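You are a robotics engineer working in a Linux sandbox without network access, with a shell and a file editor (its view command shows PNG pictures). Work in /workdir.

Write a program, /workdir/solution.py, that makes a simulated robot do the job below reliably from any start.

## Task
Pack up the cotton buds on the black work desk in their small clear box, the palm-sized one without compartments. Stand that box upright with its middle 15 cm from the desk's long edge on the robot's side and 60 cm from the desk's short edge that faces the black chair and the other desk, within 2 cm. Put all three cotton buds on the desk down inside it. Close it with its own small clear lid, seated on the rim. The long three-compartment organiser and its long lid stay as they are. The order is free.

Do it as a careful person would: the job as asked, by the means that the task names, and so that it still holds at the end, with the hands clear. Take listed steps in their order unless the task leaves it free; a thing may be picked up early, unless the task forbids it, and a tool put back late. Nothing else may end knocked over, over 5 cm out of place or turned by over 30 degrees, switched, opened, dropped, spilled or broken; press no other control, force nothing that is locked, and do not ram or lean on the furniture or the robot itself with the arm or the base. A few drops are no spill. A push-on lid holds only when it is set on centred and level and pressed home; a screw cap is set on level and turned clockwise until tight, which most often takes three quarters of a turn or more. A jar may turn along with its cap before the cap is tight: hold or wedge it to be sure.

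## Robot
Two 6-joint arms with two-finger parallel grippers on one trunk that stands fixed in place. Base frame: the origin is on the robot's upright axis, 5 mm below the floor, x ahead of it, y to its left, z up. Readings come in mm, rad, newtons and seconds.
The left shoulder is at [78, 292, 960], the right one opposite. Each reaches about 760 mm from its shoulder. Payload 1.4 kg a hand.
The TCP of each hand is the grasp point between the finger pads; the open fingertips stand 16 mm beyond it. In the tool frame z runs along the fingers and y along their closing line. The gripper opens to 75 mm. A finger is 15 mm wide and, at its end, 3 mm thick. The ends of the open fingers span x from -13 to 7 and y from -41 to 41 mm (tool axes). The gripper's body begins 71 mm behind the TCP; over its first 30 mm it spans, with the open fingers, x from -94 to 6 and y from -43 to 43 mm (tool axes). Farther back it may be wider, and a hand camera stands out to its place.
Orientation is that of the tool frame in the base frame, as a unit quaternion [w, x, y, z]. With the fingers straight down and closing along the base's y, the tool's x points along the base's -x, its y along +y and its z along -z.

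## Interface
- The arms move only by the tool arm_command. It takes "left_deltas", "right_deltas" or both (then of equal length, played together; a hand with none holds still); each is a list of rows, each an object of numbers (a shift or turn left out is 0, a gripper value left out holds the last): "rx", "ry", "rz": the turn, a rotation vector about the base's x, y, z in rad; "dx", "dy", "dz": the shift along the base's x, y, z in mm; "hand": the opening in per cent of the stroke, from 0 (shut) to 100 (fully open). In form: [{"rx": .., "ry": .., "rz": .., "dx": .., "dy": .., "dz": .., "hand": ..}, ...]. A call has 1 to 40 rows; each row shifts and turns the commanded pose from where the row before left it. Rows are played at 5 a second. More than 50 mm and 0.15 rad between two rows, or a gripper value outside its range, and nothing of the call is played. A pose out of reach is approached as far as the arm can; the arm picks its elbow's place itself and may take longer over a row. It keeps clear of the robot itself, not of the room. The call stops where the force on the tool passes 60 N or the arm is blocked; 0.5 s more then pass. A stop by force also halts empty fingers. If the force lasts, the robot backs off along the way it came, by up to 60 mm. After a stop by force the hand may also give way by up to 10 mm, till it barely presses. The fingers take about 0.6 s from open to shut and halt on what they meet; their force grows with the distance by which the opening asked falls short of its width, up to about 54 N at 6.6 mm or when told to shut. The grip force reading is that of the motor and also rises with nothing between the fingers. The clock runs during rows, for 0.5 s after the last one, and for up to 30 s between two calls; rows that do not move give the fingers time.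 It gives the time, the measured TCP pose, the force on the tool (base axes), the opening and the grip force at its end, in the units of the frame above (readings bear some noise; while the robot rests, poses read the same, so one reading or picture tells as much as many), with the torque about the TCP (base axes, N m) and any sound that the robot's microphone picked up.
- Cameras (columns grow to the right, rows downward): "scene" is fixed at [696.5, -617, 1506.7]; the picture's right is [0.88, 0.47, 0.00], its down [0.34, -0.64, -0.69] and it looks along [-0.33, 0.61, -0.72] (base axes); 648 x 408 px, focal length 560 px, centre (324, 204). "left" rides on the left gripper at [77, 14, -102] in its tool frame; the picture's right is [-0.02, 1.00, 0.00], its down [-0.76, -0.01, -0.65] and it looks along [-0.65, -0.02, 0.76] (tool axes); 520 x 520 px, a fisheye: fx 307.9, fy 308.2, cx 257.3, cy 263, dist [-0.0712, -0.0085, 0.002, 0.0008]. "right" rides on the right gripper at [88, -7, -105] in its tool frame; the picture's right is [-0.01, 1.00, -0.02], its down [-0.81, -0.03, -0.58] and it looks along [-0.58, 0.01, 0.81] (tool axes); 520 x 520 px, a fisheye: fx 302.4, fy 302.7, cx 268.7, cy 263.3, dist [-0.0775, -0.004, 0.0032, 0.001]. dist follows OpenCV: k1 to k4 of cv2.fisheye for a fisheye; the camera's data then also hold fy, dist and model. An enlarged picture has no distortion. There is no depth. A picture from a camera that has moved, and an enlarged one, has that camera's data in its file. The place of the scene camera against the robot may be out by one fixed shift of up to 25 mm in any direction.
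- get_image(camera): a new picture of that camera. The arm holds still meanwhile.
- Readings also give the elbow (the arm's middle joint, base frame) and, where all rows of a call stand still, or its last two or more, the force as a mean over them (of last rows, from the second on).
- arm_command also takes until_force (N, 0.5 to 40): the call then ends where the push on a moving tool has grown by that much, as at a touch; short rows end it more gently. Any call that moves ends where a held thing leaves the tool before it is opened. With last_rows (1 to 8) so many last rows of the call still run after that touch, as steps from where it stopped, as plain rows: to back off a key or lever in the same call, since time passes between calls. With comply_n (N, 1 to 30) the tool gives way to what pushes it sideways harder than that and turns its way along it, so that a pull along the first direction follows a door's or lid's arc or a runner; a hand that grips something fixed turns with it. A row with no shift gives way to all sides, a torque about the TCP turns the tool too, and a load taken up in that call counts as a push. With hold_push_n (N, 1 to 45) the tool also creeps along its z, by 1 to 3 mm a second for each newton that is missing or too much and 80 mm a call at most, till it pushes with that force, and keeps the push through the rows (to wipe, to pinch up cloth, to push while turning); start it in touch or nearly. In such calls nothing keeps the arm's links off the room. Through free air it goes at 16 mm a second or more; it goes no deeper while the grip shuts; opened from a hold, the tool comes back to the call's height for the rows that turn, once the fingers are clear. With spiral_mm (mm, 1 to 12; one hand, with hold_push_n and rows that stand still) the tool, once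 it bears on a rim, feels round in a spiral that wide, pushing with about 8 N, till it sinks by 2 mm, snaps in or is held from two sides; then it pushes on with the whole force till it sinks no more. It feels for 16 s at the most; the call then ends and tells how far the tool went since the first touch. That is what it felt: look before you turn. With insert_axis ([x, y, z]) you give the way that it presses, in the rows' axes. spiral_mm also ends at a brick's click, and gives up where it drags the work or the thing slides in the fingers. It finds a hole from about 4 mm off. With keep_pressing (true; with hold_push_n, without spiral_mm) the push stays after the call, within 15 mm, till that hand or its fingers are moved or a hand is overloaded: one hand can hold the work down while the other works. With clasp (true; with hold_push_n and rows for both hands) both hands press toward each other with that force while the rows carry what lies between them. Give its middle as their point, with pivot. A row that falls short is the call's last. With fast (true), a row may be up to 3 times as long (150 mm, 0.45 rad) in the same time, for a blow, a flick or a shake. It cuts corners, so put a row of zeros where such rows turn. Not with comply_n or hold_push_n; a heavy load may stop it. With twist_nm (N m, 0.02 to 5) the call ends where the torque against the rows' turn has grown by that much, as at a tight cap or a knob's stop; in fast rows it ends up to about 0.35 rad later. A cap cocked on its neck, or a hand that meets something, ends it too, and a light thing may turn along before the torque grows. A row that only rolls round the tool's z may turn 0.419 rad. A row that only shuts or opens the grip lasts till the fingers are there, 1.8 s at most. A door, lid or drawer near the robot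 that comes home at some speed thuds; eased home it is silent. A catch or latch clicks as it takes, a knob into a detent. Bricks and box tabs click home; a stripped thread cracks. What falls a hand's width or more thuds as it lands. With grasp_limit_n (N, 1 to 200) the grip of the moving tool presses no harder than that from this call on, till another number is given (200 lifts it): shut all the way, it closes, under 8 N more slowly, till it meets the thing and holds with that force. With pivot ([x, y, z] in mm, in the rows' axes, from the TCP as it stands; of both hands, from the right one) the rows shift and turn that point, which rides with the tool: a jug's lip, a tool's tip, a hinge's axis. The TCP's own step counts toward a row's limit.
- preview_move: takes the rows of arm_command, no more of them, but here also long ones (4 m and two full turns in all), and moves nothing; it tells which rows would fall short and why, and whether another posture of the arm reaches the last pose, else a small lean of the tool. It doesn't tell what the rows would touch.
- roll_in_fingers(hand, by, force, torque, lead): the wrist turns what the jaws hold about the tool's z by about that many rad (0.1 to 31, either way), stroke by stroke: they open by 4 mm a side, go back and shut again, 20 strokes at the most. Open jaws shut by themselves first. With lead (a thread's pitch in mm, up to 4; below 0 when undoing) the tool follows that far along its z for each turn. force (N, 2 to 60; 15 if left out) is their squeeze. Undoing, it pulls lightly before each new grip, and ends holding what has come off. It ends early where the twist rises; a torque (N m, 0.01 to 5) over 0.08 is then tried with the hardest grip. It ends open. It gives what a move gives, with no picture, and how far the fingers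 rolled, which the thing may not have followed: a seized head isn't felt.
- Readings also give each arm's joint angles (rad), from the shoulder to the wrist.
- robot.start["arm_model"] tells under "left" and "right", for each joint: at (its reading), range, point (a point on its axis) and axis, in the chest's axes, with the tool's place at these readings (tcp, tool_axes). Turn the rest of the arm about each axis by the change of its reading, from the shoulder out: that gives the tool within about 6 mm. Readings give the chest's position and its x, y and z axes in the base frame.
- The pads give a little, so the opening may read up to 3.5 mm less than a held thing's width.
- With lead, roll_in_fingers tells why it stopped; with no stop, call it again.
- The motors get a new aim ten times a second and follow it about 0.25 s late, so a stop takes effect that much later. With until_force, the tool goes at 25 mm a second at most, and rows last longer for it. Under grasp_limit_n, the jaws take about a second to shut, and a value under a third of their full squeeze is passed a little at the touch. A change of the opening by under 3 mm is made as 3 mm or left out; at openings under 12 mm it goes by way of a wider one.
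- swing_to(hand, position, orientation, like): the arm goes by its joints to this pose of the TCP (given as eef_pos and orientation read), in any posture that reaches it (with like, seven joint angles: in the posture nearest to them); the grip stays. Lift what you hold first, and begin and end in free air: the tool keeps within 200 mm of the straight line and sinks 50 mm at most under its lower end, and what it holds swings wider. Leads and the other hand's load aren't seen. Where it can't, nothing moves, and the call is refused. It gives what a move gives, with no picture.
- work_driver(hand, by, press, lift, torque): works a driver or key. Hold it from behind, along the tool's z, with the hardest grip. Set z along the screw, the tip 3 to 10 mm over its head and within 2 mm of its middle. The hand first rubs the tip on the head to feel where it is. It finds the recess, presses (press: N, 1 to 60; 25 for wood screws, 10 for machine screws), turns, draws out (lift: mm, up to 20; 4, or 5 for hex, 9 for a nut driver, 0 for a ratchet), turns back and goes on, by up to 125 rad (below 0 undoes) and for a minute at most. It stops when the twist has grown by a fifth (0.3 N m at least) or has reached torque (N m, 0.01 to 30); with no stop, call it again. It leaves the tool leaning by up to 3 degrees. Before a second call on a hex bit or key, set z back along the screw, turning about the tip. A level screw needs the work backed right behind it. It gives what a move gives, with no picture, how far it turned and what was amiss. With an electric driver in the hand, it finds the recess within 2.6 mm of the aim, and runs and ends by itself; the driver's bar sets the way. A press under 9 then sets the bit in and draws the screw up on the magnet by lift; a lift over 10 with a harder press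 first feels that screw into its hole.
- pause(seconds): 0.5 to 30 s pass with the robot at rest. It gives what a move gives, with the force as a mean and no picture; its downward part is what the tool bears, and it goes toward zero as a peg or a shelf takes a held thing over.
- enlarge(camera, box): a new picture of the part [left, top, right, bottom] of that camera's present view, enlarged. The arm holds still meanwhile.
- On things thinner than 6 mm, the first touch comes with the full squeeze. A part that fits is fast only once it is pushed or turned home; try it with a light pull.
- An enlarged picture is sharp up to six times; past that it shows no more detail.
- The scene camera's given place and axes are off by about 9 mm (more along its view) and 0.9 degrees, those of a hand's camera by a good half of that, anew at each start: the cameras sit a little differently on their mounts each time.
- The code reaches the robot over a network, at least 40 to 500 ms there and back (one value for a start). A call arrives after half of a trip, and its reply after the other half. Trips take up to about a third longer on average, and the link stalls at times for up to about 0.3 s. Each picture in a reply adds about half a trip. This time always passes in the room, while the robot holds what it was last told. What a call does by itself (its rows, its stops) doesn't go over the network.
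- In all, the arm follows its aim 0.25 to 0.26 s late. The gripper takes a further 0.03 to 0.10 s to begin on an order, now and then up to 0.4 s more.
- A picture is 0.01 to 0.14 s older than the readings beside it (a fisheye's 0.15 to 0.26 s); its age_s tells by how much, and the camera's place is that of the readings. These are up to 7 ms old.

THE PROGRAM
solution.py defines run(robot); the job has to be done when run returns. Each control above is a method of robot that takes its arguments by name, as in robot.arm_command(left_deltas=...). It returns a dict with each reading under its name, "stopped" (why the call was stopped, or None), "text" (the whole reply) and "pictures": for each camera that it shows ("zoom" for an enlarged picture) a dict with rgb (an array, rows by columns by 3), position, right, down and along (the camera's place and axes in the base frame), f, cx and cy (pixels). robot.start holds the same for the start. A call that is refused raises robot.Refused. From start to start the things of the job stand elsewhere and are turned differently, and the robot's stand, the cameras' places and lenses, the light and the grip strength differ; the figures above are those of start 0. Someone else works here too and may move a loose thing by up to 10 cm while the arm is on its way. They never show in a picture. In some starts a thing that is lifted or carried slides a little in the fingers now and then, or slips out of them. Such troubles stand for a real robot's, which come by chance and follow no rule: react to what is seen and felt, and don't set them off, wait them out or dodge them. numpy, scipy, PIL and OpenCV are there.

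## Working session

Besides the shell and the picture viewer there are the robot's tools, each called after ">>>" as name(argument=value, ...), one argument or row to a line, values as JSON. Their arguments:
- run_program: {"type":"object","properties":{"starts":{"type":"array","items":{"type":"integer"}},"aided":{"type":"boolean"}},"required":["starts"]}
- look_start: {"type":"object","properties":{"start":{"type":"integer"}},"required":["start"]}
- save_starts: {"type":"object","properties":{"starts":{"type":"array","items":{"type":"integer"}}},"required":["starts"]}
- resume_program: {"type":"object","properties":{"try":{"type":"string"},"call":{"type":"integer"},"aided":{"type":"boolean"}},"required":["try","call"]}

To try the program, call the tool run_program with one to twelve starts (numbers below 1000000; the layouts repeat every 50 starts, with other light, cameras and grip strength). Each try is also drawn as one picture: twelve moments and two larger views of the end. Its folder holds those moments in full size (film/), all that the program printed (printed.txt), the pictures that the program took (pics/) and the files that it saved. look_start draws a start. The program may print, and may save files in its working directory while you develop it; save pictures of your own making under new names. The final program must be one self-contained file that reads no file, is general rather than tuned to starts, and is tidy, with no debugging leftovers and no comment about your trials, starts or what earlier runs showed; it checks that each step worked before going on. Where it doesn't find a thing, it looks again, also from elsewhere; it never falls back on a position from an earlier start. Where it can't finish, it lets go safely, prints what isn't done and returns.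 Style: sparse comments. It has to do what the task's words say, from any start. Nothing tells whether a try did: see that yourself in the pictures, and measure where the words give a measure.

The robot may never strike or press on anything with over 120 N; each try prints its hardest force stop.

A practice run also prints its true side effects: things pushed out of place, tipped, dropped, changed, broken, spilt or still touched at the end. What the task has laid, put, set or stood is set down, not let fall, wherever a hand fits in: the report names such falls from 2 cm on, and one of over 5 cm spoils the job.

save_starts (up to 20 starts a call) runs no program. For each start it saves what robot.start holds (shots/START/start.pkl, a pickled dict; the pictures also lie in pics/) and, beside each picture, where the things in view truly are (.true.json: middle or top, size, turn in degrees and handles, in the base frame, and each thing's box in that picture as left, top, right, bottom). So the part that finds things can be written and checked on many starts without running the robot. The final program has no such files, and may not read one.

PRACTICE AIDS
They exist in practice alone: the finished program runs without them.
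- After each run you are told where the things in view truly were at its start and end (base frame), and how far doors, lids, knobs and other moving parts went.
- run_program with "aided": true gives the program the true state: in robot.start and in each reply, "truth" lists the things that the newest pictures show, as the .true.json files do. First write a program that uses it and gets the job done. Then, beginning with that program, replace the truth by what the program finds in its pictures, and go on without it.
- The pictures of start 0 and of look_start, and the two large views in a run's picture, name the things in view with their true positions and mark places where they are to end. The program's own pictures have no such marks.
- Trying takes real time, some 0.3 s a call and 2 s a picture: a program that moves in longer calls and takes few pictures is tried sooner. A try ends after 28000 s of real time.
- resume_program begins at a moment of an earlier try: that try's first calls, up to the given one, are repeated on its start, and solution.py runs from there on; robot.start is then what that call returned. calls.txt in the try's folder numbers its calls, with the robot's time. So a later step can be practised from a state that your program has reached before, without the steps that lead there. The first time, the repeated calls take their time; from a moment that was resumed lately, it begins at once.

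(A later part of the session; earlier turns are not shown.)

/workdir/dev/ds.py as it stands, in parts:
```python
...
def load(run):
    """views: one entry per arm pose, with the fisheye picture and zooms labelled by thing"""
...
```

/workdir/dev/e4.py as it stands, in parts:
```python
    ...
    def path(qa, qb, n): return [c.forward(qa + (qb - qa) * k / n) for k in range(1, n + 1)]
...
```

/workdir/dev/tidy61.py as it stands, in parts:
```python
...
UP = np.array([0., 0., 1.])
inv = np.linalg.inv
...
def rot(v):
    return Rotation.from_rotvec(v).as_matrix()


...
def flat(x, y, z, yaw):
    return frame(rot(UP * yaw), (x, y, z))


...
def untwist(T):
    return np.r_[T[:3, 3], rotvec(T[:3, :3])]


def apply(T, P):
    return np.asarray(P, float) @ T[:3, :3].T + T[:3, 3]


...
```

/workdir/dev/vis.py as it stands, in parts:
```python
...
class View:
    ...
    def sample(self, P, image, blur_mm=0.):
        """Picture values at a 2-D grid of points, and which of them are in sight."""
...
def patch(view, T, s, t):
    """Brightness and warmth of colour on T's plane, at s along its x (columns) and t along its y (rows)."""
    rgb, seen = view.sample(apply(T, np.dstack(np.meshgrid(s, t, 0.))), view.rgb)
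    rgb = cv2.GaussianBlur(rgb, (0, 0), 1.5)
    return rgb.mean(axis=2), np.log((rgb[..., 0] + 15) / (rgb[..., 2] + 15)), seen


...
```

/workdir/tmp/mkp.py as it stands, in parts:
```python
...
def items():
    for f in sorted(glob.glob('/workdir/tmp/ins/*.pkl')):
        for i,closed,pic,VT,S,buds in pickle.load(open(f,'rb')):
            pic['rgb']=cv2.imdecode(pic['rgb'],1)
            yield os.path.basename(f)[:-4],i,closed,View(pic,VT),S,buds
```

```bash
cd /workdir && cat dev/x.py dev/rec.py dev/e29.py dev/e28.py dev/old.py dev/final.py build.sh tmp/seg.sh tmp/chain.sh tmp/lm.py tmp/ed.py; ls runs | tail -12
```

```text
def wrap(a, period=2 * np.pi):
    return (a + period / 2) % period - period / 2


NAMES = {'box': 'cotton bud box', 'lid': 'cotton bud box lid', 'closed box': 'cotton bud box lid'}
def tpose(name, k=0):
    t = truth(name)[k]
    return flat(*t['centre'][:2], t['foot_top_z'][0], np.radians(t['yaw']))
def show(*names):
    for n in names or ('cotton bud box', 'cotton bud box lid'):
        for t in truth(n): dbg('TRUE', n[7:], t['centre'], t['yaw'], t['tilt'], t['foot_top_z'])
def true_goal():
    t = truth('work desk')[0]; a = np.radians(t['yaw']); u = np.array([np.cos(a), np.sin(a)]); v = np.array([-u[1], u[0]])
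    return np.array(t['top'][:2]) + u * (t['size'][0] / 2 - 596.5) - v * (t['size'][1] / 2 - 146)
def err(w, shell):
    if not truth('work desk'): return ''
    if shell is None: return w.goal[:2] - true_goal()
    if not truth(NAMES[shell.name]): return ''
    T = tpose(NAMES[shell.name]); P = w.place(shell.name)
    return np.r_[(P - T)[:3, 3], np.degrees(wrap(yaw_of(P) - yaw_of(T), np.pi))]
def buderr(ends):
    if ends is None or not truth('cotton bud'): return ''
    return min((ends.mean(axis=0)[:2] - t['centre'][:2] for t in truth('cotton bud')), key=np.linalg.norm)
def verdict(job):
    if not truth('work desk'): return
    job.scene.look(); B, Ld = truth('cotton bud box')[0], truth('cotton bud box lid')[0]; T = tpose('cotton bud box')
    n = sum(BOX.gap(T, [t['centre']]) == 0 for t in truth('cotton bud'))
    print('VERDICT goal', (T[:2, 3] - true_goal()).round(), 'buds', n, 'lid', np.subtract(Ld['centre'], B['centre']), Ld['tilt'], 'setbacks', sum('SETBACK' in l for l in _OUT), 'sets', sum('] ON' in l for l in _OUT), 'presses', sum('] PRESS' in l for l in _OUT))
def rel(job, tag):
    if not truth('work desk'): return
    uv = View(job.scene.lens, job.scene.eye()).project(job.place('lid')[:3, 3])
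    job.scene.robot.enlarge(camera='scene', box=np.clip(np.r_[uv - 45, uv + 45], 0, (648, 408) * 2).astype(int).tolist())
    for c in ('left', 'right'):
        if sum('cotton bud box' in t['name'] for t in LOG[-1][2]['truth']) < 2: job.scene.robot.get_image(camera=c)
    B, Ld = truth('cotton bud box')[0], truth('cotton bud box lid')[0]
    dbg('REL', tag, 'box', B['centre'][:2], B['yaw'], 'lid', np.subtract(Ld['centre'], B['centre']), wrap(Ld['yaw'] - B['yaw'], 180), 'tilt', Ld['tilt'], np.subtract(Ld['foot_top_z'], B['foot_top_z'][0]), 'belief', (job.place('lid')[:2, 3] - Ld['centre'][:2]).round())
def state(self, tag, arm):
    if not truth('work desk'): return
    rel(self, tag); B, Ld = truth('cotton bud box')[0], truth('cotton bud box lid')[0]
    d = np.subtract(Ld['centre'], B['centre']); a = np.radians(B['tilt']); R = rot(-UP * yaw_of(arm.facing(tpose('cotton bud box'))))
    dbg('STATE', tag, B['centre'], 'tilts', B['tilt'], Ld['tilt'], 'foot', B['foot_top_z'][0], 'rel', (rot((0, -a, 0)) @ R @ d).round(1), (R @ arm.force).round(), 'tcp', (R @ arm.reading[:3, 3]).round(), arm.width)


import pickle as _pickle, os as _os
LOG = []
_OUT = []
VIEWS = []
def dbg(*a):
    np.set_printoptions(precision=2, suppress=True, linewidth=200)
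    _OUT.append('[%d] ' % (len(LOG) - 1) + ' '.join(str(round(float(v), 2)) if isinstance(v, (float, np.floating)) else str(v) for v in a))
class EndOfLog(BaseException): pass
class Rec:
    def __init__(s, robot, old=()):
        s.r = robot; s.old = old; s.start = old[0][2] if old else robot.start
        s.Refused = robot.Refused if robot else RuntimeError; LOG.append(('start', {}, s.start))
    def __getattr__(s, n):
        def f(**k):
            if len(LOG) < len(s.old):
                m, _, out = s.old[len(LOG)]
                if m != n: dbg('REPLAY DIFFERS', n, m); raise EndOfLog
            elif s.r is None: raise EndOfLog
            else: out = getattr(s.r, n)(**k)
            LOG.append((n, k, out))
            if out.get('stopped'): dbg('STOP', out['stopped'])
            if 'out of reach' in out['text']: dbg('REACH', [l for l in out['text'].split('\n') if 'out of reach' in l][0][:260])
            return out
        return f
def truth(name):
    for n, k, r in LOG[::-1]:
        t = [t for t in r.get('truth', []) if t['name'] == name]
        if t: return t
    return []
def offline(name):
    del LOG[:], _OUT[:], VIEWS[:]
    try: _run(Rec(None, _pickle.load(open('/workdir/runs/%s/log.pkl' % name, 'rb'))))
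    except EndOfLog: pass
    return _OUT
def run(robot):
    old = ()
    if robot.start['t'] > 0.5:
        name, call = open('/workdir/resume.txt').read().split()
        old = _pickle.load(open('/workdir/runs/%s/log.pkl' % name, 'rb'))[:int(call) + 1]
    try: _run(Rec(robot, old))
    finally:
        _pickle.dump(LOG, open('log.pkl', 'wb')); _pickle.dump(dict(VIEWS), open('views.pkl', 'wb')); open('dbg.txt', 'w').write('\n'.join(_OUT) + '\n')
_JOB = []
_init = Job.__init__
def _i(self, robot):
    _init(self, robot); _JOB[:] = [self]
    self.rng = np.random.default_rng(int(robot.start['pictures']['scene']['rgb'].sum()) % 100000)
    self.left_slips = {'bud': 3, 'lid': 2, 'box': 1}
Job.__init__ = _i
_play = Arm.play
def _p(self, aims, opening=None, **o):
    job = _JOB[0] if _JOB else None
    if job and job.held and job.held[0] is self and opening is None and len(aims) > 11 and not getattr(job, 'backing', 0) \
            and np.linalg.norm((aims[-1] - self.aim)[:2, 3]) > 40:
        kind = 'bud' if self.width < 10 else 'box' if self.width < 63 else 'lid'
        if job.left_slips[kind] and job.rng.random() < 0.55:
            job.left_slips[kind] -= 1
            near = [k for k, T in enumerate(aims) if 4 < np.linalg.norm((T - aims[-1])[:2, 3]) < (400 if kind == 'box' else 110)]
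            k = int(job.rng.choice(near)) + 1
            _play(self, aims[:k])
            _play(self, [self.aim] * 3, 20 if kind == 'bud' else STROKE, grasp_limit_n=200)
            self.aim = self.reading
            self.look(); dbg('INJECT', kind); show('cotton bud', 'cotton bud box', 'cotton bud box lid')
            raise Setback('injected slip')
    return _play(self, aims, opening, **o)
Arm.play = _p
_pb = Job.put_back
def _b(self):
    self.backing = 1
    try: _pb(self)
    finally: self.backing = 0
Job.put_back = _b
_N = int(open('/workdir/resume.txt').read().split()[1])
for _n in ('cover_box', 'take', 'close_box', 'fill_box'):
    def _f(self, *a, _o=getattr(Old, _n), _w=getattr(Job, _n)):
        return (_o if len(LOG) < _N else _w)(self, *a)
    setattr(Job, _n, _f)
Old = Job
"""Builds the tidy solution from the development parts."""
import ast, re, sys
parts = [open('/workdir/dev/%s.py' % n).read() for n in ('geo', 'vis', 'arm', 'world', 'job')]
src = ''.join(parts)
lines = [l for l in src.split('\n') if not l.endswith('#dev') and not l.endswith('#dbg')]
src = '\n'.join(lines)
drop = set()
for node in ast.walk(ast.parse(src)):
    if isinstance(node, ast.Expr) and isinstance(node.value, ast.Call) and getattr(node.value.func, 'id', '') in ('dbg', 'show', 'rel', 'state'):
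        drop |= set(range(node.lineno, node.end_lineno + 1))
    if isinstance(node, ast.Assign) and getattr(node.targets[0], 'attr', '') == 'dbg':
        drop |= set(range(node.lineno, node.end_lineno + 1))
for k in sorted(drop):
    assert re.match(r'\s*(dbg|show|rel|state)\(|\s*\w+\.dbg =', lines[k - 1]), lines[k - 1]
src = '\n'.join(l for k, l in enumerate(lines, 1) if k not in drop)
src = src.replace("        self.misfit = np.sqrt(surprise @ weight @ surprise)\n        if self.misfit > gate:", "        if surprise @ weight @ surprise > gate ** 2:")
head = '"""Packs the three cotton buds into their clear box, closes it and stands it at its place on the desk."""\n'
open(sys.argv[1] if len(sys.argv) > 1 else '/workdir/solution.py', 'w').write(head + src)
#!/bin/bash
# usage: build.sh part... ; development build with the call recorder
cd /workdir/dev; cat geo.py vis.py arm.py world.py "$@" | grep -v '#dev$' | sed 's/^def run(robot)/def _run(robot)/' > ../solution.py; cat rec.py >> ../solution.py; python3 -m py_compile ../solution.py
#!/bin/bash
awk -F'[][]' -v a=$2 -v b=$3 '$2>=a && $2<=b' /workdir/runs/$1/dbg.txt | grep -vE "${4:-\] go |misfit|lift|wood}" | sed 's/  */ /g; s/\.0\b//g' | cut -c1-150
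#!/bin/bash
bash /workdir/tmp/rel.sh $1 "${2:-*}" "REL|SETBACK|unreach" | cut -c1-70 | awk '/^==/{printf "\n%s ", $2; next} {gsub(/^\[[0-9]*\] /,""); sub(/ belief.*/,""); sub(/ lid \[/," ["); sub(/tilt /,"t"); printf "| %s ", $0}'; echo
# lm.py run cols scale idx...
import sys, cv2, numpy as np, pickle, glob
d=sorted(glob.glob('runs/%s*'%sys.argv[1]))[0]
L=pickle.load(open(d+'/log.pkl','rb')); cols=int(sys.argv[2]); sc=float(sys.argv[3]); ims=[]
for a in sys.argv[4:]:
    g=1
    if a.endswith('g'): a=a[:-1]; g=.6
    p=list(L[int(a)][2]['pictures'].values())[0]
    im=p['rgb'] if isinstance(p['rgb'],np.ndarray) else cv2.imdecode(np.frombuffer(p['rgb'],np.uint8),1)
    im=np.uint8((im[:,:,::-1]/255.)**g*255)
    im=cv2.resize(im,None,fx=sc,fy=sc,interpolation=cv2.INTER_AREA); cv2.putText(im,a,(3,14),0,.5,(0,255,255),1); ims.append(im)
H=max(i.shape[0] for i in ims); W=max(i.shape[1] for i in ims)
ims=[cv2.copyMakeBorder(i,0,H-i.shape[0],0,W-i.shape[1],0) for i in ims]
while len(ims)%cols: ims.append(np.zeros_like(ims[0]))
cv2.imwrite('tmp/a.png',np.vstack([np.hstack(ims[i:i+cols]) for i in range(0,len(ims),cols)]))

def sub(path, pairs):
    s=open(path).read()
    for a,b in pairs:
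        assert s.count(a)==1,(path,a,s.count(a))
        s=s.replace(a,b)
    open(path,'w').write(s)
def swap(path,a,b,new):
    s=open(path).read(); i=s.index(a); j=s.index(b,i) if b else len(s); open(path,'w').write(s[:i]+new+s[j:])
065_start212
065_start213
065_start214
066_start201
067_start214
067_start215
067_start216
067_start217
067_start218
067_start219
067_start220
067_start221
```

```bash
cd /workdir && for r in 214 217 220; do echo "== $r"; grep -nE "INJECT|SETBACK|PACKED|PICK|BRING|DRAG" runs/067_start$r/dbg.txt | sed 's/  */ /g' | cut -c1-170 | head -28; done
```

```text
== 214
119:[50] PACKED [np.False_] [array([ 9.2 , 26.55, -0. ])]
148:[59] SETBACK a bud was moved
156:[62] PACKED [np.False_] [array([13.66, 26.55, 0. ])]
185:[71] SETBACK a bud was moved
193:[74] PACKED [] []
244:[92] PICK right 0.15 [0. 0. 0.]
266:[107] INJECT bud
272:[107] SETBACK injected slip
284:[115] PACKED [np.True_] [array([ -3.65, -10.05, 0. ])]
295:[117] BRING right left [ 399.91 -240.18] [442.36 1.14]
306:[127] INJECT box
312:[127] SETBACK injected slip
323:[135] PACKED [np.True_] [array([-3.65, -8.25, -0. ])]
355:[146] PICK left 0.45 [ 0. 0. -0.]
368:[157] INJECT bud
374:[157] SETBACK injected slip
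385:[165] PACKED [np.True_] [array([ 2.97, -8.63, -0.03])]
396:[171] PICK right 0.15 [0. 0. 0.]
408:[181] INJECT bud
414:[181] SETBACK injected slip
425:[189] PACKED [np.True_] [array([-3.65, -8.25, 0. ])]
435:[194] PICK right 0.15 [0. 0. 0.]
468:[212] PACKED [np.True_, np.True_] [array([3.23, 7.95, 0. ]), array([-3.18, -8.47, -0.03])]
479:[214] BRING right left [455.13 -72.46] [445.21 0.82]
508:[230] PACKED [np.True_, np.True_] [array([ 2.35, -9.51, -0.03]), array([ 1. , 7.35, -0. ])]
515:[232] PICK left 0.45 [ 0. 0. -0.]
548:[250] PACKED [np.True_, np.False_, np.True_] [array([ 2.8 , -13.82, -0.05]), array([ 7.25, -1.05, 0. ]), array([ 0.27, 24.15, 0. ])]
577:[259] SETBACK a bud was moved
== 217
121:[51] PACKED [] []
140:[59] PICK right 0.15 [ 0. 0. -0.]
152:[69] INJECT bud
158:[69] SETBACK injected slip
169:[77] PACKED [np.False_] [array([-11.23, -18.69, 0.26])]
199:[86] SETBACK a bud was moved
207:[89] PACKED [np.False_] [array([-10.76, -18.88, 0.26])]
237:[98] SETBACK a bud was moved
245:[101] PACKED [np.False_] [array([-11.26, -19.01, 0.26])]
275:[110] SETBACK a bud was moved
283:[113] PACKED [np.False_] [array([-11.47, -19.07, 0.26])]
313:[122] SETBACK a bud was moved
321:[125] PACKED [np.False_] [array([-11.1 , -18.97, 0.26])]
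351:[134] SETBACK a bud was moved
359:[137] PACKED [np.False_] [array([-11.34, -19.03, 0.26])]
389:[146] SETBACK a bud was moved
397:[149] PACKED [np.False_] [array([-11.38, -19.04, 0.26])]
427:[158] SETBACK a bud was moved
435:[161] PACKED [np.False_] [array([-11.31, -19.03, 0.26])]
465:[170] SETBACK a bud was moved
473:[173] PACKED [np.False_] [array([-11.29, -19.02, 0.26])]
503:[182] SETBACK a bud was moved
511:[185] PACKED [np.False_] [array([-11.32, -19.03, 0.26])]
541:[194] SETBACK a bud was moved
549:[197] PACKED [np.False_] [array([-11.23, -19.31, 0.26])]
579:[206] SETBACK a bud was moved
587:[209] PACKED [np.False_] [array([-11.36, -19.04, 0.26])]
617:[218] SETBACK a bud was moved
== 220
115:[48] PACKED [] []
134:[56] PICK right 0.15 [0. 0. 0.]
146:[66] INJECT bud
152:[66] SETBACK injected slip
163:[74] PACKED [np.False_] [array([-9.31, 22.26, -0.13])]
190:[83] PICK right 0.15 [ 0. 0. -0.]
201:[90] SETBACK stopped in row 9 (right hand): the force on the tool passed its limit at 60 N (the readings are from after the stop); the commanded pose is now the measu
210:[93] PACKED [np.False_] [array([-9.31, 2.23, -0.16])]
240:[102] SETBACK a bud was moved
248:[105] PACKED [np.False_] [array([-9.51, 1.66, -0.16])]
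278:[114] SETBACK a bud was moved
286:[117] PACKED [np.False_] [array([-9.53, 1.66, -0.16])]
316:[126] SETBACK a bud was moved
324:[129] PACKED [np.False_] [array([-9.55, 1.66, -0.16])]
354:[138] SETBACK a bud was moved
362:[141] PACKED [np.False_] [array([-9.41, 1.95, -0.16])]
392:[150] SETBACK a bud was moved
400:[153] PACKED [np.False_] [array([-9.58, 1.67, -0.16])]
430:[162] SETBACK a bud was moved
438:[165] PACKED [np.False_] [array([-9.44, 1.65, -0.16])]
468:[174] SETBACK a bud was moved
476:[177] PACKED [np.False_] [array([-9.44, 1.95, -0.16])]
506:[186] SETBACK a bud was moved
514:[189] PACKED [np.False_] [array([-9.58, 1.67, -0.16])]
544:[198] SETBACK a bud was moved
552:[201] PACKED [np.False_] [array([-9.58, 1.67, -0.16])]
582:[210] SETBACK a bud was moved
590:[213] PACKED [np.False_] [array([-9.44, 1.95, -0.16])]
```

```bash
cd /workdir && python3 - <<'E'
import pickle, cv2, numpy as np
ims=[]
for r,idx in (('214',(50,250)),('217',(77,89)),('220',(74,93))):
    L=pickle.load(open('runs/067_start%s/log.pkl'%r,'rb'))
    for i in idx:
        p=list(L[i][2]['pictures'].values())[0]; im=p['rgb'][:,:,::-1].copy()
        print(r,i,im.shape,[(t['centre'],t['yaw'],t['tilt']) for t in L[i][2]['truth'] if t['name'] in('cotton bud','cotton bud box')])
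        s=440/max(im.shape[:2]); im=cv2.resize(im,None,fx=s,fy=s); im=cv2.copyMakeBorder(im,0,440-im.shape[0],0,440-im.shape[1],0); cv2.putText(im,'%s %d'%(r,i),(3,14),0,.5,(0,255,255),1); ims.append(im)
    del L
cv2.imwrite('tmp/a.png',np.vstack([np.hstack(ims[:3]),np.hstack(ims[3:])]))
E
```

```text
214 50 (520, 520, 3) [([402.0, -243.0, 768.0], 0.0, 0), ([602.0, 232.0, 760.0], 131.0, 0), ([432.0, -44.0, 760.0], 15.0, 0), ([567.0, 172.0, 760.0], -10.0, 0)]
214 250 (520, 520, 3) [([445.0, 0.0, 768.0], -5.0, 0), ([446.0, -1.0, 764.0], 175.0, 0), ([440.0, -13.0, 764.0], -7.0, 0), ([447.0, 25.0, 764.0], -5.0, 0)]
217 77 (520, 520, 3) [([405.0, -206.0, 759.0], 1.0, 0), ([408.0, 309.0, 751.0], -114.0, 0), ([393.0, -224.0, 764.0], -166.0, 14), ([559.0, 142.0, 751.0], -9.0, 0)]
217 89 (520, 520, 3) [([405.0, -206.0, 759.0], 1.0, 0), ([408.0, 309.0, 751.0], -114.0, 0), ([393.0, -224.0, 764.0], -166.0, 14), ([559.0, 142.0, 751.0], -9.0, 0)]
220 74 (520, 520, 3) [([382.0, -318.0, 769.0], -6.0, 0), ([402.0, 227.0, 761.0], -176.0, 0), ([386.0, -340.0, 773.0], -13.0, 13), ([477.0, 161.0, 761.0], -106.0, 0)]
220 93 (520, 520, 3) [([380.0, -321.0, 769.0], -8.0, 0), ([402.0, 227.0, 761.0], -176.0, 0), ([386.0, -323.0, 773.0], -19.0, 61), ([477.0, 161.0, 761.0], -106.0, 0)]
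```

View /workdir/tmp/a.png

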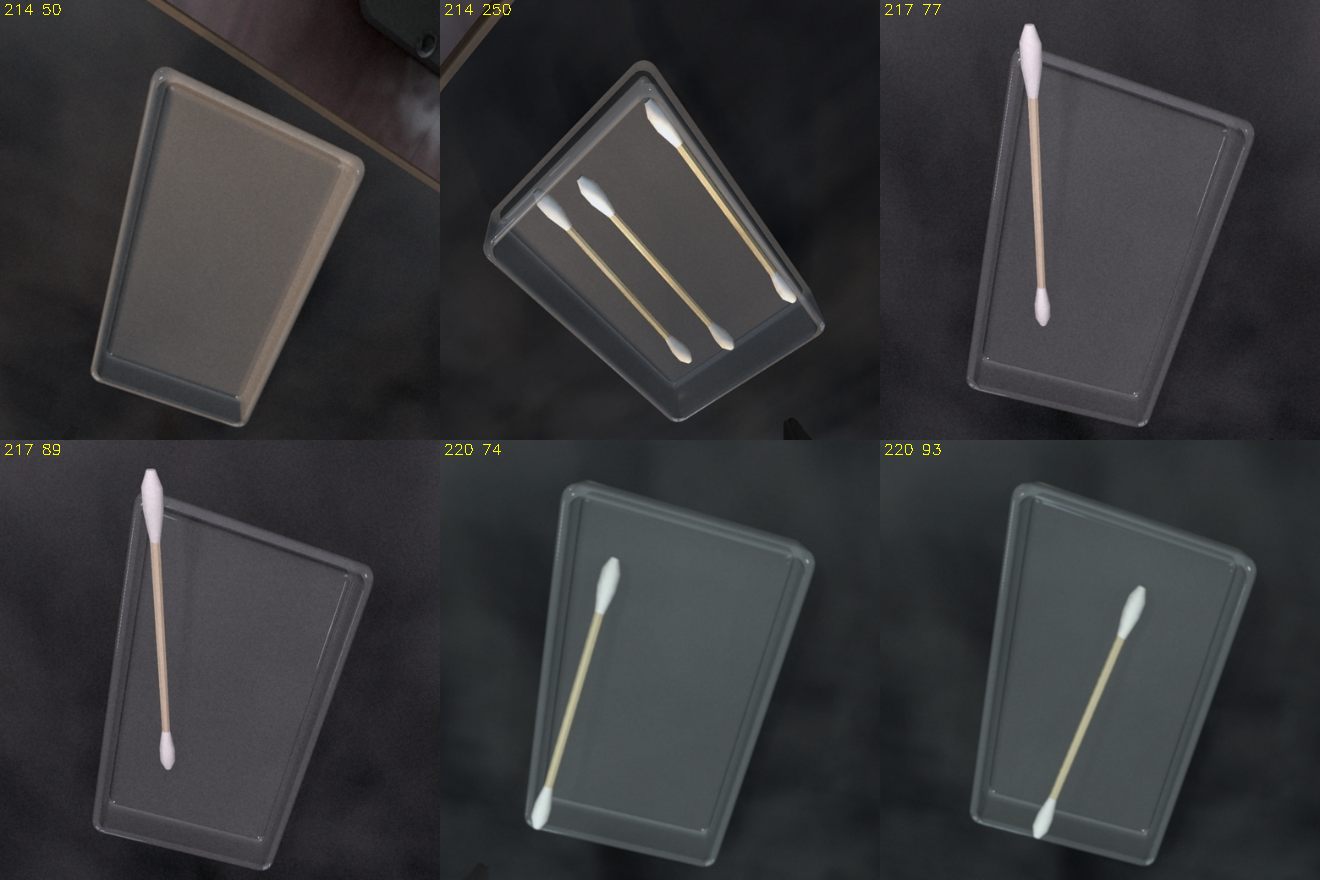

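```bash
cd /workdir && cat tmp/mkin.py tmp/mkp.py tmp/in1.py; ls -la tmp/*.pkl; df -h . | tail -1; grep -l "bud is not in the fingers" runs/0[4-6]*/dbg.txt | head -30
```

```text
import sys,pickle,re,glob,os; sys.path.insert(0,'/workdir')
from solution import *
part=int(sys.argv[1]); os.makedirs('tmp/ins',exist_ok=True)
for n,d in enumerate(sorted(glob.glob('runs/0[3-6]*'))):
    if n%2!=part or not os.path.exists(d+'/views.pkl'): continue
    out_name='tmp/ins/'+os.path.basename(d)+'.pkl'
    if os.path.exists(out_name): continue
    txt=open(d+'/dbg.txt').read()
    idx=sorted({int(i) for i in re.findall(r'\[(\d+)\] +(?:PACKED|wood)',txt)})
    if not idx: continue
    lie=[int(i) for i in re.findall(r'\[(\d+)\] (?:GOAL)',txt)]
    L=pickle.load(open(d+'/log.pkl','rb')); V=pickle.load(open(d+'/views.pkl','rb')); out=[]
    for i in idx+lie:
        if i not in V: continue
        tr=L[i][2].get('truth',[]); B=[t for t in tr if t['name']=='cotton bud box']
        if not B: continue
        B=B[0]; T=flat(*B['centre'][:2],B['foot_top_z'][0],np.radians(B['yaw']))
        view=View(L[i][2]['pictures']['zoom'],V[i])
        c=view.rays(np.array(view.grey.shape[::-1])/2); P=view.eye+c*(T[2,3]+10-view.eye[2])/c[2]
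        G=flat(*P[:2],T[2,3]+(15 if i in lie else 0),yaw_of(T))
        fit=recognise(view,LID if i in lie else BOX,G,15)
        if fit is None: print('nofit',d,i); continue
        S=fit[0]@flat(0,0,-15 if i in lie else 0,0)
        buds=[(apply(inv(T),t['centre']),t['yaw']-B['yaw']) for t in tr if t['name']=='cotton bud' and BOX.gap(T,[t['centre']])==0]
        pic=dict(view.pic); pic['rgb']=cv2.imencode('.png',np.asarray(pic['rgb'],np.uint8))[1]
        out.append((i,i in lie,pic,view.T,S,buds))
    pickle.dump(out,open(out_name,'wb')); del L
import sys,pickle,glob,os; sys.path.insert(0,'/workdir')
from solution import *
def items():
    for f in sorted(glob.glob('/workdir/tmp/ins/*.pkl')):
        for i,closed,pic,VT,S,buds in pickle.load(open(f,'rb')):
            pic['rgb']=cv2.imdecode(pic['rgb'],1)
            yield os.path.basename(f)[:-4],i,closed,View(pic,VT),S,buds
import sys; sys.path.insert(0,'/workdir/tmp')
from mkp import *
rows=[]; n=0
for name,i,closed,view,S,buds in items():
    T=S@flat(0,0,6,0); n+=1
    found=buds_within(view,T)
    if len(found)!=len(buds) and not closed: print(name,i,closed,len(found),len(buds))
    for F in found:
        p=untwist(inv(T)@F)
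        true=any(abs(b[0][1]-p[1])<3.2 for b in buds)
        s,t=np.arange(-40,40,.3),np.arange(-5,5.1,.3)
        g,w,_=patch(view,F,s,t); g=np.log(g+15)
        core=abs(t)<0.7; stick=abs(s)<15
        ws=np.median(w[core][:,stick]); prof=np.median(w[:,stick],axis=1); gp=np.median(g[:,stick],axis=1)
        ridge=ws-max(prof[t<-1.5].min(),prof[t>1.5].min())
        gr=np.median(g[core][:,stick])-max(gp[t<-1.5].min(),gp[t>1.5].min())
        heads=[np.median(w[core][:,abs(s-c)<3]) for c in (-29,29)]
        rows.append((name,i,closed,true,ridge,gr,ws-max(heads),ws-min(heads),p[1]))
pickle.dump(rows,open('/workdir/tmp/rows.pkl','wb'))
print(n)
np.set_printoptions(precision=2,suppress=True,linewidth=200)
for closed in (False,True):
    for true in (True,False):
        A=np.array([r[4:8] for r in rows if r[2]==closed and r[3]==true])
        if len(A): print(closed,true,len(A)); print(np.percentile(A,(0,1,5,50,95,100),axis=0).T)
-rw-r--r-- 1 agent agent     84442 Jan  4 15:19 tmp/body.pkl
-rw-r--r-- 1 agent agent    359056 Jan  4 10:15 tmp/feat0.pkl
-rw-r--r-- 1 agent agent    345490 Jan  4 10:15 tmp/feat1.pkl
-rw-r--r-- 1 agent agent     69430 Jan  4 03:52 tmp/fits.pkl
-rw-r--r-- 1 agent agent      2094 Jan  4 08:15 tmp/held.pkl
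-rw-r--r-- 1 agent agent  42221710 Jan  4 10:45 tmp/held_a.pkl
-rw-r--r-- 1 agent agent    196651 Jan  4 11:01 tmp/idf0.pkl
-rw-r--r-- 1 agent agent    195606 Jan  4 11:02 tmp/idf1.pkl
-rw-r--r-- 1 agent agent 124532875 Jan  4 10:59 tmp/idset.pkl
-rw-r--r-- 1 agent agent   8119018 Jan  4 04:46 tmp/lidviews.pkl
-rw-r--r-- 1 agent agent     33129 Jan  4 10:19 tmp/lie0.pkl
-rw-r--r-- 1 agent agent     23387 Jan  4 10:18 tmp/lie1.pkl
-rw-r--r-- 1 agent agent     91148 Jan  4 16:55 tmp/rows.pkl
-rw-r--r-- 1 agent agent      7606 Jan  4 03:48 tmp/tips.pkl
/dev/vda        252G   20G   62G  25% /
runs/050_start58/dbg.txt
runs/050_start65/dbg.txt
runs/062_start158/dbg.txt
runs/065_start208/dbg.txt
```

```bash
cd /workdir && ./build.sh x.py job.py && (python3 tmp/mkin.py 0 & python3 tmp/mkin.py 1; wait) 2>&1 | tail; ls tmp/ins | wc -l; for r in 050_start58 050_start65 062_start158 065_start208; do echo == $r; grep -B6 -A14 "bud is not in the fingers" runs/$r/dbg.txt | grep -E "PICK|SETBACK|TRUE|STOP|width|end|PACKED" | sed 's/  */ /g' | cut -c1-140 | head -12; done; grep -h "STOP" runs/0[4-6]*/dbg.txt | grep -v "force on the tool" | cut -c1-200 | sed 's/^\[[0-9]*\]//; s/row [0-9]*//' | sort | uniq -c
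```

```text
nofit runs/067_start219 155
109
== 050_start58
[128] width 0.0
[128] TRUE bud [418.0, -19.0, 754.0] 0.0 0 [752.0, 756.0]
[128] TRUE bud [417.0, -2.0, 754.0] -179.0 0 [752.0, 756.0]
[128] TRUE bud [695.0, 155.0, 750.0] -78.0 0 [748.0, 752.0]
[129] end None
[129] SETBACK the bud is not in the fingers
[137] PACKED [np.True_, np.True_] [array([0.1 , 8.85, 0. ]), array([ 0.2 , -8.25, 0. ])]
[137] TRUE bud [418.0, -19.0, 754.0] 0.0 0 [752.0, 756.0]
[137] TRUE bud [417.0, -2.0, 754.0] -179.0 0 [752.0, 756.0]
== 050_start65
[99] width 0.0
[99] TRUE bud [426.0, 228.0, 745.0] -56.0 0 [743.0, 747.0]
[99] TRUE bud [367.0, 10.0, 749.0] 4.0 0 [747.0, 751.0]
[99] TRUE bud [634.0, 253.0, 745.0] 102.0 0 [743.0, 747.0]
[100] end None
[100] SETBACK the bud is not in the fingers
[108] PACKED [np.True_] [array([ 0.4 , 11.25, -0. ])]
[108] TRUE bud [412.0, 234.0, 745.0] -130.0 0 [743.0, 747.0]
[108] TRUE bud [367.0, 10.0, 749.0] 4.0 0 [747.0, 751.0]
[108] TRUE bud [634.0, 253.0, 745.0] 102.0 0 [743.0, 747.0]
== 062_start158
[185] width 0.0
[185] TRUE bud [417.0, -18.0, 754.0] 0.0 0 [752.0, 756.0]
[185] TRUE bud [418.0, 5.0, 754.0] 179.0 0 [752.0, 756.0]
[185] TRUE bud [674.0, 151.0, 750.0] -86.0 180 [748.0, 752.0]
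[186] end None
[186] SETBACK the bud is not in the fingers
[194] PACKED [np.True_, np.True_] [array([ -1.06, -10.65, 0. ]), array([ 0.69, 11.85, 0. ])]
[194] TRUE bud [417.0, -18.0, 754.0] 0.0 0 [752.0, 756.0]
[194] TRUE bud [418.0, 5.0, 754.0] 179.0 0 [752.0, 756.0]
== 065_start208
[64] width 0.0
[64] TRUE bud [407.0, 234.0, 750.0] -3.0 0 [748.0, 752.0]
[64] TRUE bud [437.0, -171.0, 750.0] -133.0 0 [748.0, 752.0]
[64] TRUE bud [684.0, 153.0, 750.0] -81.0 0 [748.0, 752.0]
[65] end -13.3
[65] SETBACK the bud is not in the fingers
[73] PACKED [] []
[73] TRUE bud [407.0, 234.0, 750.0] -3.0 0 [748.0, 752.0]
[73] TRUE bud [453.0, -184.0, 750.0] -132.0 0 [748.0, 752.0]
[73] TRUE bud [684.0, 153.0, 750.0] -81.0 0 [748.0, 752.0]
[73] TRUE bud box [441.0, -249.0, 758.0] 0.0 0 [748.0, 768.0]
[160] end None
      1  STOP stopped in  (left hand): the held thing left the tool; the commanded pose is now the measured one
     10  STOP stopped in  (right hand): the held thing left the tool; the commanded pose is now the measured one
```

```bash
cd /workdir && for f in $(grep -l "held thing left" runs/0[4-6]*/dbg.txt); do echo -n "$f: "; awk '/\] (TAKE|PICK)/{l=$0} /STOP.*held thing left/{print substr(l,1,24) " -> " $1}' $f | tr '\n' ';'; echo; done; ls -d runs/0[4-6]* | wc -l
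```

```text
runs/050_start77/dbg.txt: [214] TAKE lid right 0.2 -> [216];
runs/055_start54/dbg.txt: [60] TAKE box right 0.3  -> [62];
runs/056_start51/dbg.txt: [401] TAKE lid right 0.3 -> [402];
runs/058_start115/dbg.txt: [96] PICK left 0.15 [ 0. -> [102];
runs/058_start116/dbg.txt: [242] TAKE lid right 0.1 -> [247];
runs/062_start150/dbg.txt: [172] TAKE lid right 0.2 -> [174];
runs/063_start150/dbg.txt: [172] TAKE lid right 0.2 -> [174];
runs/064_start150/dbg.txt: [172] TAKE lid right 0.2 -> [174];
runs/065_start201/dbg.txt: [181] TAKE lid right 0.3 -> [183];
runs/065_start205/dbg.txt: [189] TAKE lid right 0.3 -> [194];
runs/066_start201/dbg.txt: [181] TAKE lid right 0.3 -> [183];
104
```

```bash
cd /workdir && cat > tmp/in2.py <<'E'
import sys; sys.path.insert(0,'/workdir/tmp')
from mkp import *
rows=[]; n=0
def cands(view, T):
    s, t = np.arange(-38, 38, 0.3), np.arange(-28, 28, 0.3)
    _, warmth, _ = patch(view, T, s, t)
    narrow = cv2.morphologyEx(warmth, cv2.MORPH_TOPHAT, np.ones((25, 25)))
    wood = np.dstack(np.meshgrid(s, t))[np.minimum(warmth - np.median(warmth), narrow) > 0.08]
    left, found = wood, []
    while len(left) > 500 and len(found) < 5:
        votes = []
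        for yaw in np.radians(np.arange(-90, 90, 1.5)):
            counts = np.histogram(left @ (-np.sin(yaw), np.cos(yaw)), np.arange(-30, 30, 0.3))[0]
            counts = np.convolve(counts, np.ones(9), 'same')
            votes.append((counts.max(), yaw, 0.3 * counts.argmax() - 29.85))
        count, yaw, offset = max(votes)
        if count < 500:
            break
        along, across = rot(UP * yaw)[:2, :2].T
        middle = np.percentile(wood[abs(wood @ across - offset) < 1] @ along, (4, 96)).mean()
        found.append(T @ flat(*(middle * along + offset * across), 0, yaw))
        left = left[abs(left @ across - offset) > 2]
    return found
last=None
for name,i,closed,view,S,buds in items():
    if closed: continue
    key=(name,str(np.round([b[0] for b in buds])))
    if name[:3]=='067' and key==last and i%5: continue
    last=key
    T=S@flat(0,0,6,0); n+=1
    for F in cands(view,T):
        p=untwist(inv(T)@F)
        b=min(buds,key=lambda b:abs(b[0][1]-p[1]),default=None)
        lean=b is not None and b[0][2]>9
        true=b is not None and abs(b[0][1]-p[1])<(8 if lean else 3.2)
        s,t=np.arange(-60,60,.25),np.arange(-7,7.1,.25)
        rgb,seen=view.sample(apply(F,np.dstack(np.meshgrid(s,t,0.))),view.rgb)
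        rows.append((name,i,true,lean,p,b[0] if true else None,np.uint8(rgb),seen))
pickle.dump(rows,open('/workdir/tmp/rows.pkl','wb'))
print(n,len(rows),sum(r[2] for r in rows),sum(r[3] and r[2] for r in rows))
E
python3 tmp/in2.py; python3 - <<'E'
import pickle,numpy as np,cv2
R=pickle.load(open('/workdir/tmp/rows.pkl','rb'))
good=[r for r in R if r[2] and not r[3]]
e=np.array([r[4][0]-r[5][0] for r in good]); print(np.percentile(e,(0,1,5,50,95,99,100)))
bad=[good[k] for k in np.argsort(-abs(e))[:12]]
F=[r for r in R if not r[2]]
sel=bad+F[::max(1,len(F)//16)][:16]+[r for r in R if r[2] and r[3]][::3][:8]
ims=[]
for r in sel:
    im=r[6][:,:,::-1].copy(); cv2.putText(im,'%s %d %d%d %.0f %.0f'%(r[0][:3]+r[0][9:],r[1],r[2],r[3],r[4][0],r[4][1]),(2,10),0,.35,(0,255,255),1); ims.append(cv2.copyMakeBorder(im,1,1,1,1,0))
while len(ims)%3: ims.append(ims[0]*0)
cv2.imwrite('/workdir/tmp/a.png',np.vstack([np.hstack(ims[i:i+3]) for i in range(0,len(ims),3)]))
E
```

```text
566 785 783 13
[-6.34097639 -5.48195998 -1.17958281  0.18354259  1.13426185  5.01986674
  7.22987092]
```

View /workdir/tmp/a.png

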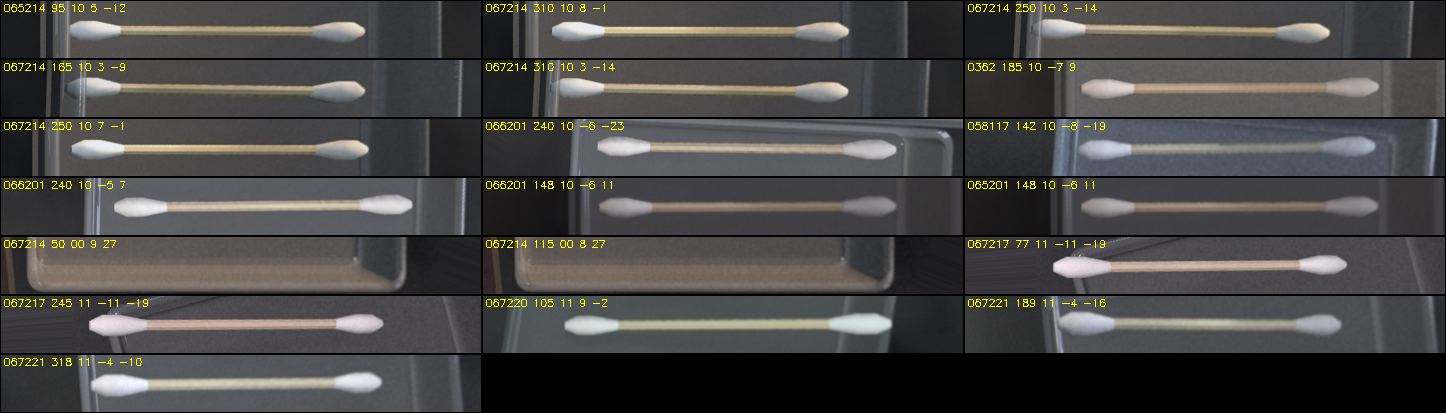

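```bash
cd /workdir && cat > tmp/in3.py <<'E'
import pickle,numpy as np,cv2
from scipy import ndimage
R=pickle.load(open('/workdir/tmp/rows.pkl','rb'))
s,t=np.arange(-60,60,.25),np.arange(-7,7.1,.25)
out=[]
for r in R:
    rgb=cv2.GaussianBlur(np.float32(r[6]),(0,0),1.5)
    core=np.log(rgb[abs(t)<0.6].mean(axis=(0,2))+15)
    rise=ndimage.correlate1d(core,np.r_[-np.ones(12),np.ones(12)]/12)
    ia=np.argmax(rise*(abs(s+38)<13)); ib=np.argmax(-rise*(abs(s-38)<13))
    a,b=s[ia],s[ib]
    p=r[4]; u=np.array([np.cos(p[5]),np.sin(p[5])])
    ends=np.array([p[:2]+a*u,p[:2]+b*u])
    out.append((rise[ia],-rise[ib],b-a,ends.mean(axis=0)[0]-(r[5][0] if r[2] else 0),abs(ends[:,0]).max(),abs(ends[:,1]).max()))
out=np.array(out); np.set_printoptions(precision=2,suppress=True,linewidth=200)
good=np.array([r[2] and not r[3] for r in R]); lean=np.array([r[2] and r[3] for r in R]); false=~good&~lean
print(np.percentile(out[good],(0,.5,2,50,98,99.5,100),axis=0).T); print(out[lean][::2]); print(out[false])
k=np.nonzero(good)[0]
sel=list(k[np.argsort(out[k,:2].min(axis=1))[:15]])+list(k[np.argsort(-abs(out[k,2]-73))[:12]])
ims=[]
for j in sel:
    r=R[j]; im=r[6][:,:,::-1].copy(); cv2.putText(im,'%s %d %s'%(r[0][:3]+r[0][9:],r[1],out[j]),(2,10),0,.35,(0,255,255),1); ims.append(cv2.copyMakeBorder(im,1,1,1,1,0))
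while len(ims)%3: ims.append(ims[0]*0)
cv2.imwrite('/workdir/tmp/a.png',np.vstack([np.hstack(ims[i:i+3]) for i in range(0,len(ims),3)]))
E
python3 tmp/in3.py
```

```text
[[ 0.29  0.35  0.41  0.58  0.89  0.98  1.1 ]
 [ 0.22  0.24  0.3   0.6   0.92  0.97  1.02]
 [73.   73.5  73.75 78.   95.25 96.   97.25]
 [-4.92 -4.61 -4.05 -0.15  6.76  7.25  7.72]
 [36.75 36.99 37.15 41.45 51.57 53.32 53.9 ]
 [ 0.15  0.15  0.45 10.05 24.45 24.94 32.86]]
[[ 1.1   0.74 73.25 -0.21 47.9  28.83]
 [ 1.07  0.75 73.5  -0.25 48.06 28.87]
 [ 0.68  1.25 82.25  4.47 51.52 27.81]
 [ 0.67  1.23 81.75  4.62 51.21  8.57]
 [ 0.67  1.23 81.75  4.58 51.17  8.56]
 [ 0.59  0.62 71.75  0.48 41.67 22.93]
 [ 0.68  0.71 74.75 -1.47 43.47 12.9 ]]
[[ 0.05  0.68 92.5   4.95 51.2  26.55]
 [ 0.58  0.7  94.    4.43 51.43 26.55]]
```

View /workdir/tmp/a.png

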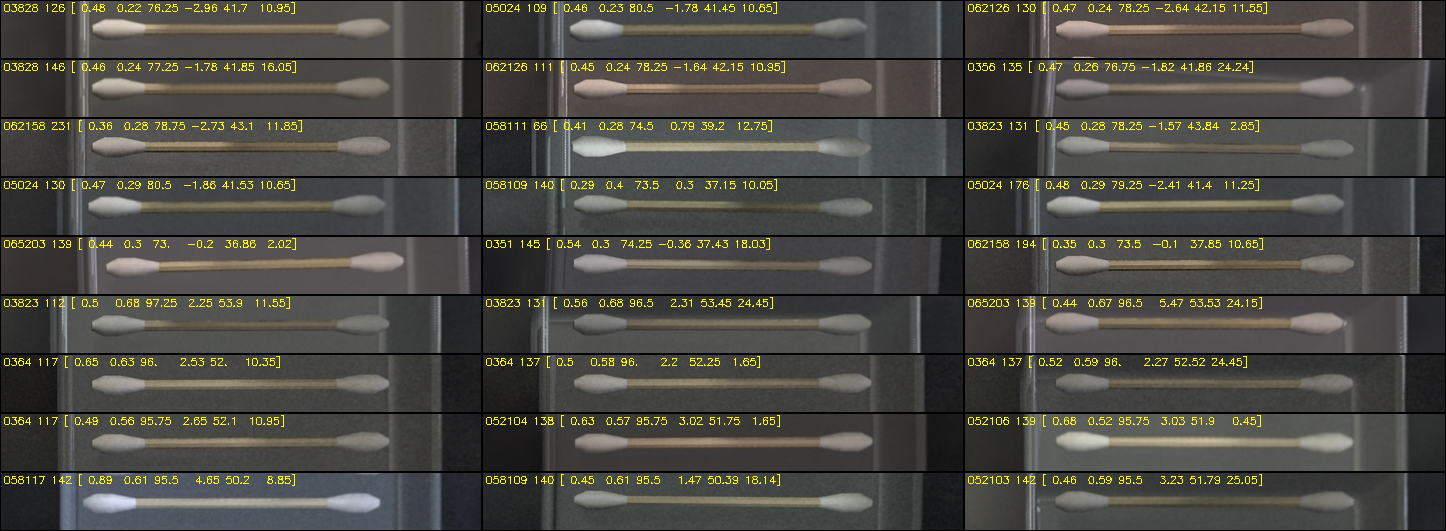

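```bash
cd /workdir && cat > tmp/in3.py <<'E'
import pickle,numpy as np,cv2
from scipy import ndimage
R=pickle.load(open('/workdir/tmp/rows.pkl','rb'))
s,t=np.arange(-60,60,.25),np.arange(-7,7.1,.25)
out=[]
for r in R:
    rgb=cv2.GaussianBlur(np.float32(r[6]),(0,0),1.5)[abs(t)<0.6]
    grey=np.log(rgb.mean(axis=(0,2))+15); core=np.log((rgb[...,0]+15)/(rgb[...,2]+15)).mean(axis=0)
    rise=ndimage.correlate1d(core,np.r_[-np.ones(20),np.ones(20)]/20)
    ia=np.argmax(rise*(abs(s+24)<9)); ib=np.argmax(-rise*(abs(s-24)<9))
    a,b=s[ia],s[ib]; m=(a+b)/2
    p=r[4]; u=np.array([np.cos(p[5]),np.sin(p[5])])
    ends=np.array([p[:2]+(m+k*(b-a)*.76)*u for k in (-1,1)])
    hb=min(grey[abs(s-a+4)<2].mean()-grey[abs(s-a-4)<2].mean(),grey[abs(s-b-4)<2].mean()-grey[abs(s-b+4)<2].mean())
    out.append((min(rise[ia],-rise[ib]),hb,b-a,ends.mean(axis=0)[0]-(r[5][0] if r[2] else 0),abs(ends[:,0]).max(),abs(ends[:,1]).max()))
out=np.array(out); np.set_printoptions(precision=2,suppress=True,linewidth=200)
good=np.array([r[2] and not r[3] for r in R]); lean=np.array([r[2] and r[3] for r in R]); false=~good&~lean
print(np.percentile(out[good],(0,.5,2,50,98,99.5,100),axis=0).T); 
for j in np.nonzero(lean)[0][::2]: print(R[j][0],R[j][1],R[j][5],out[j])
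print(out[false])
k=np.nonzero(good)[0]
sel=list(k[np.argsort(out[k,0])[:6]])+list(k[np.argsort(-abs(out[k,2]-48))[:6]])+list(k[np.argsort(-out[k,4])[:6]])+list(k[np.argsort(-out[k,5])[:3]])
ims=[]
for j in sel:
    r=R[j]; im=r[6][:,:,::-1].copy(); cv2.putText(im,'%s %d %s'%(r[0][:3]+r[0][9:],r[1],out[j]),(2,10),0,.35,(0,255,255),1); ims.append(cv2.copyMakeBorder(im,1,1,1,1,0))
while len(ims)%3: ims.append(ims[0]*0)
cv2.imwrite('/workdir/tmp/a.png',np.vstack([np.hstack(ims[i:i+3]) for i in range(0,len(ims),3)]))
E
python3 tmp/in3.py
```

```text
[[ 0.06  0.12  0.13  0.17  0.23  0.24  0.26]
 [-1.12 -0.01  0.03  0.18  0.26  0.28  0.34]
 [45.75 47.5  47.75 48.   48.25 48.25 60.75]
 [-1.6  -0.82 -0.5   0.26  1.16  1.28  6.93]
 [36.21 36.32 36.36 37.12 40.24 41.08 52.39]
 [ 0.15  0.15  0.45 10.05 24.45 24.91 30.53]]
067_start217 77 [-12.31 -17.79  15.  ] [ 0.16  0.2  47.25  1.24 45.76 28.26]
067_start217 185 [-12.31 -17.79  15.  ] [ 0.17  0.19 47.25  1.07 45.92 28.3 ]
067_start220 74 [  6.28 -21.46  14.  ] [ 0.18  0.22 52.75  3.23 49.26 27.51]
067_start220 105 [ 6.22 -1.15 14.  ] [ 0.18  0.21 52.5   3.51 49.14  8.24]
067_start220 225 [ 6.22 -1.15 14.  ] [ 0.18  0.21 52.5   3.47 49.1   8.23]
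067_start221 209 [ -6.47 -15.24  14.  ] [ 0.12  0.17 45.25  2.72 37.95 22.54]
067_start221 318 [-4.74 -7.03 14.  ] [ 0.13  0.2  46.75  1.02 39.14 12.56]
[[ 0.   -0.49 56.75 10.83 53.96 26.55]
 [ 0.   -0.49 61.    8.68 55.04 26.55]]
```

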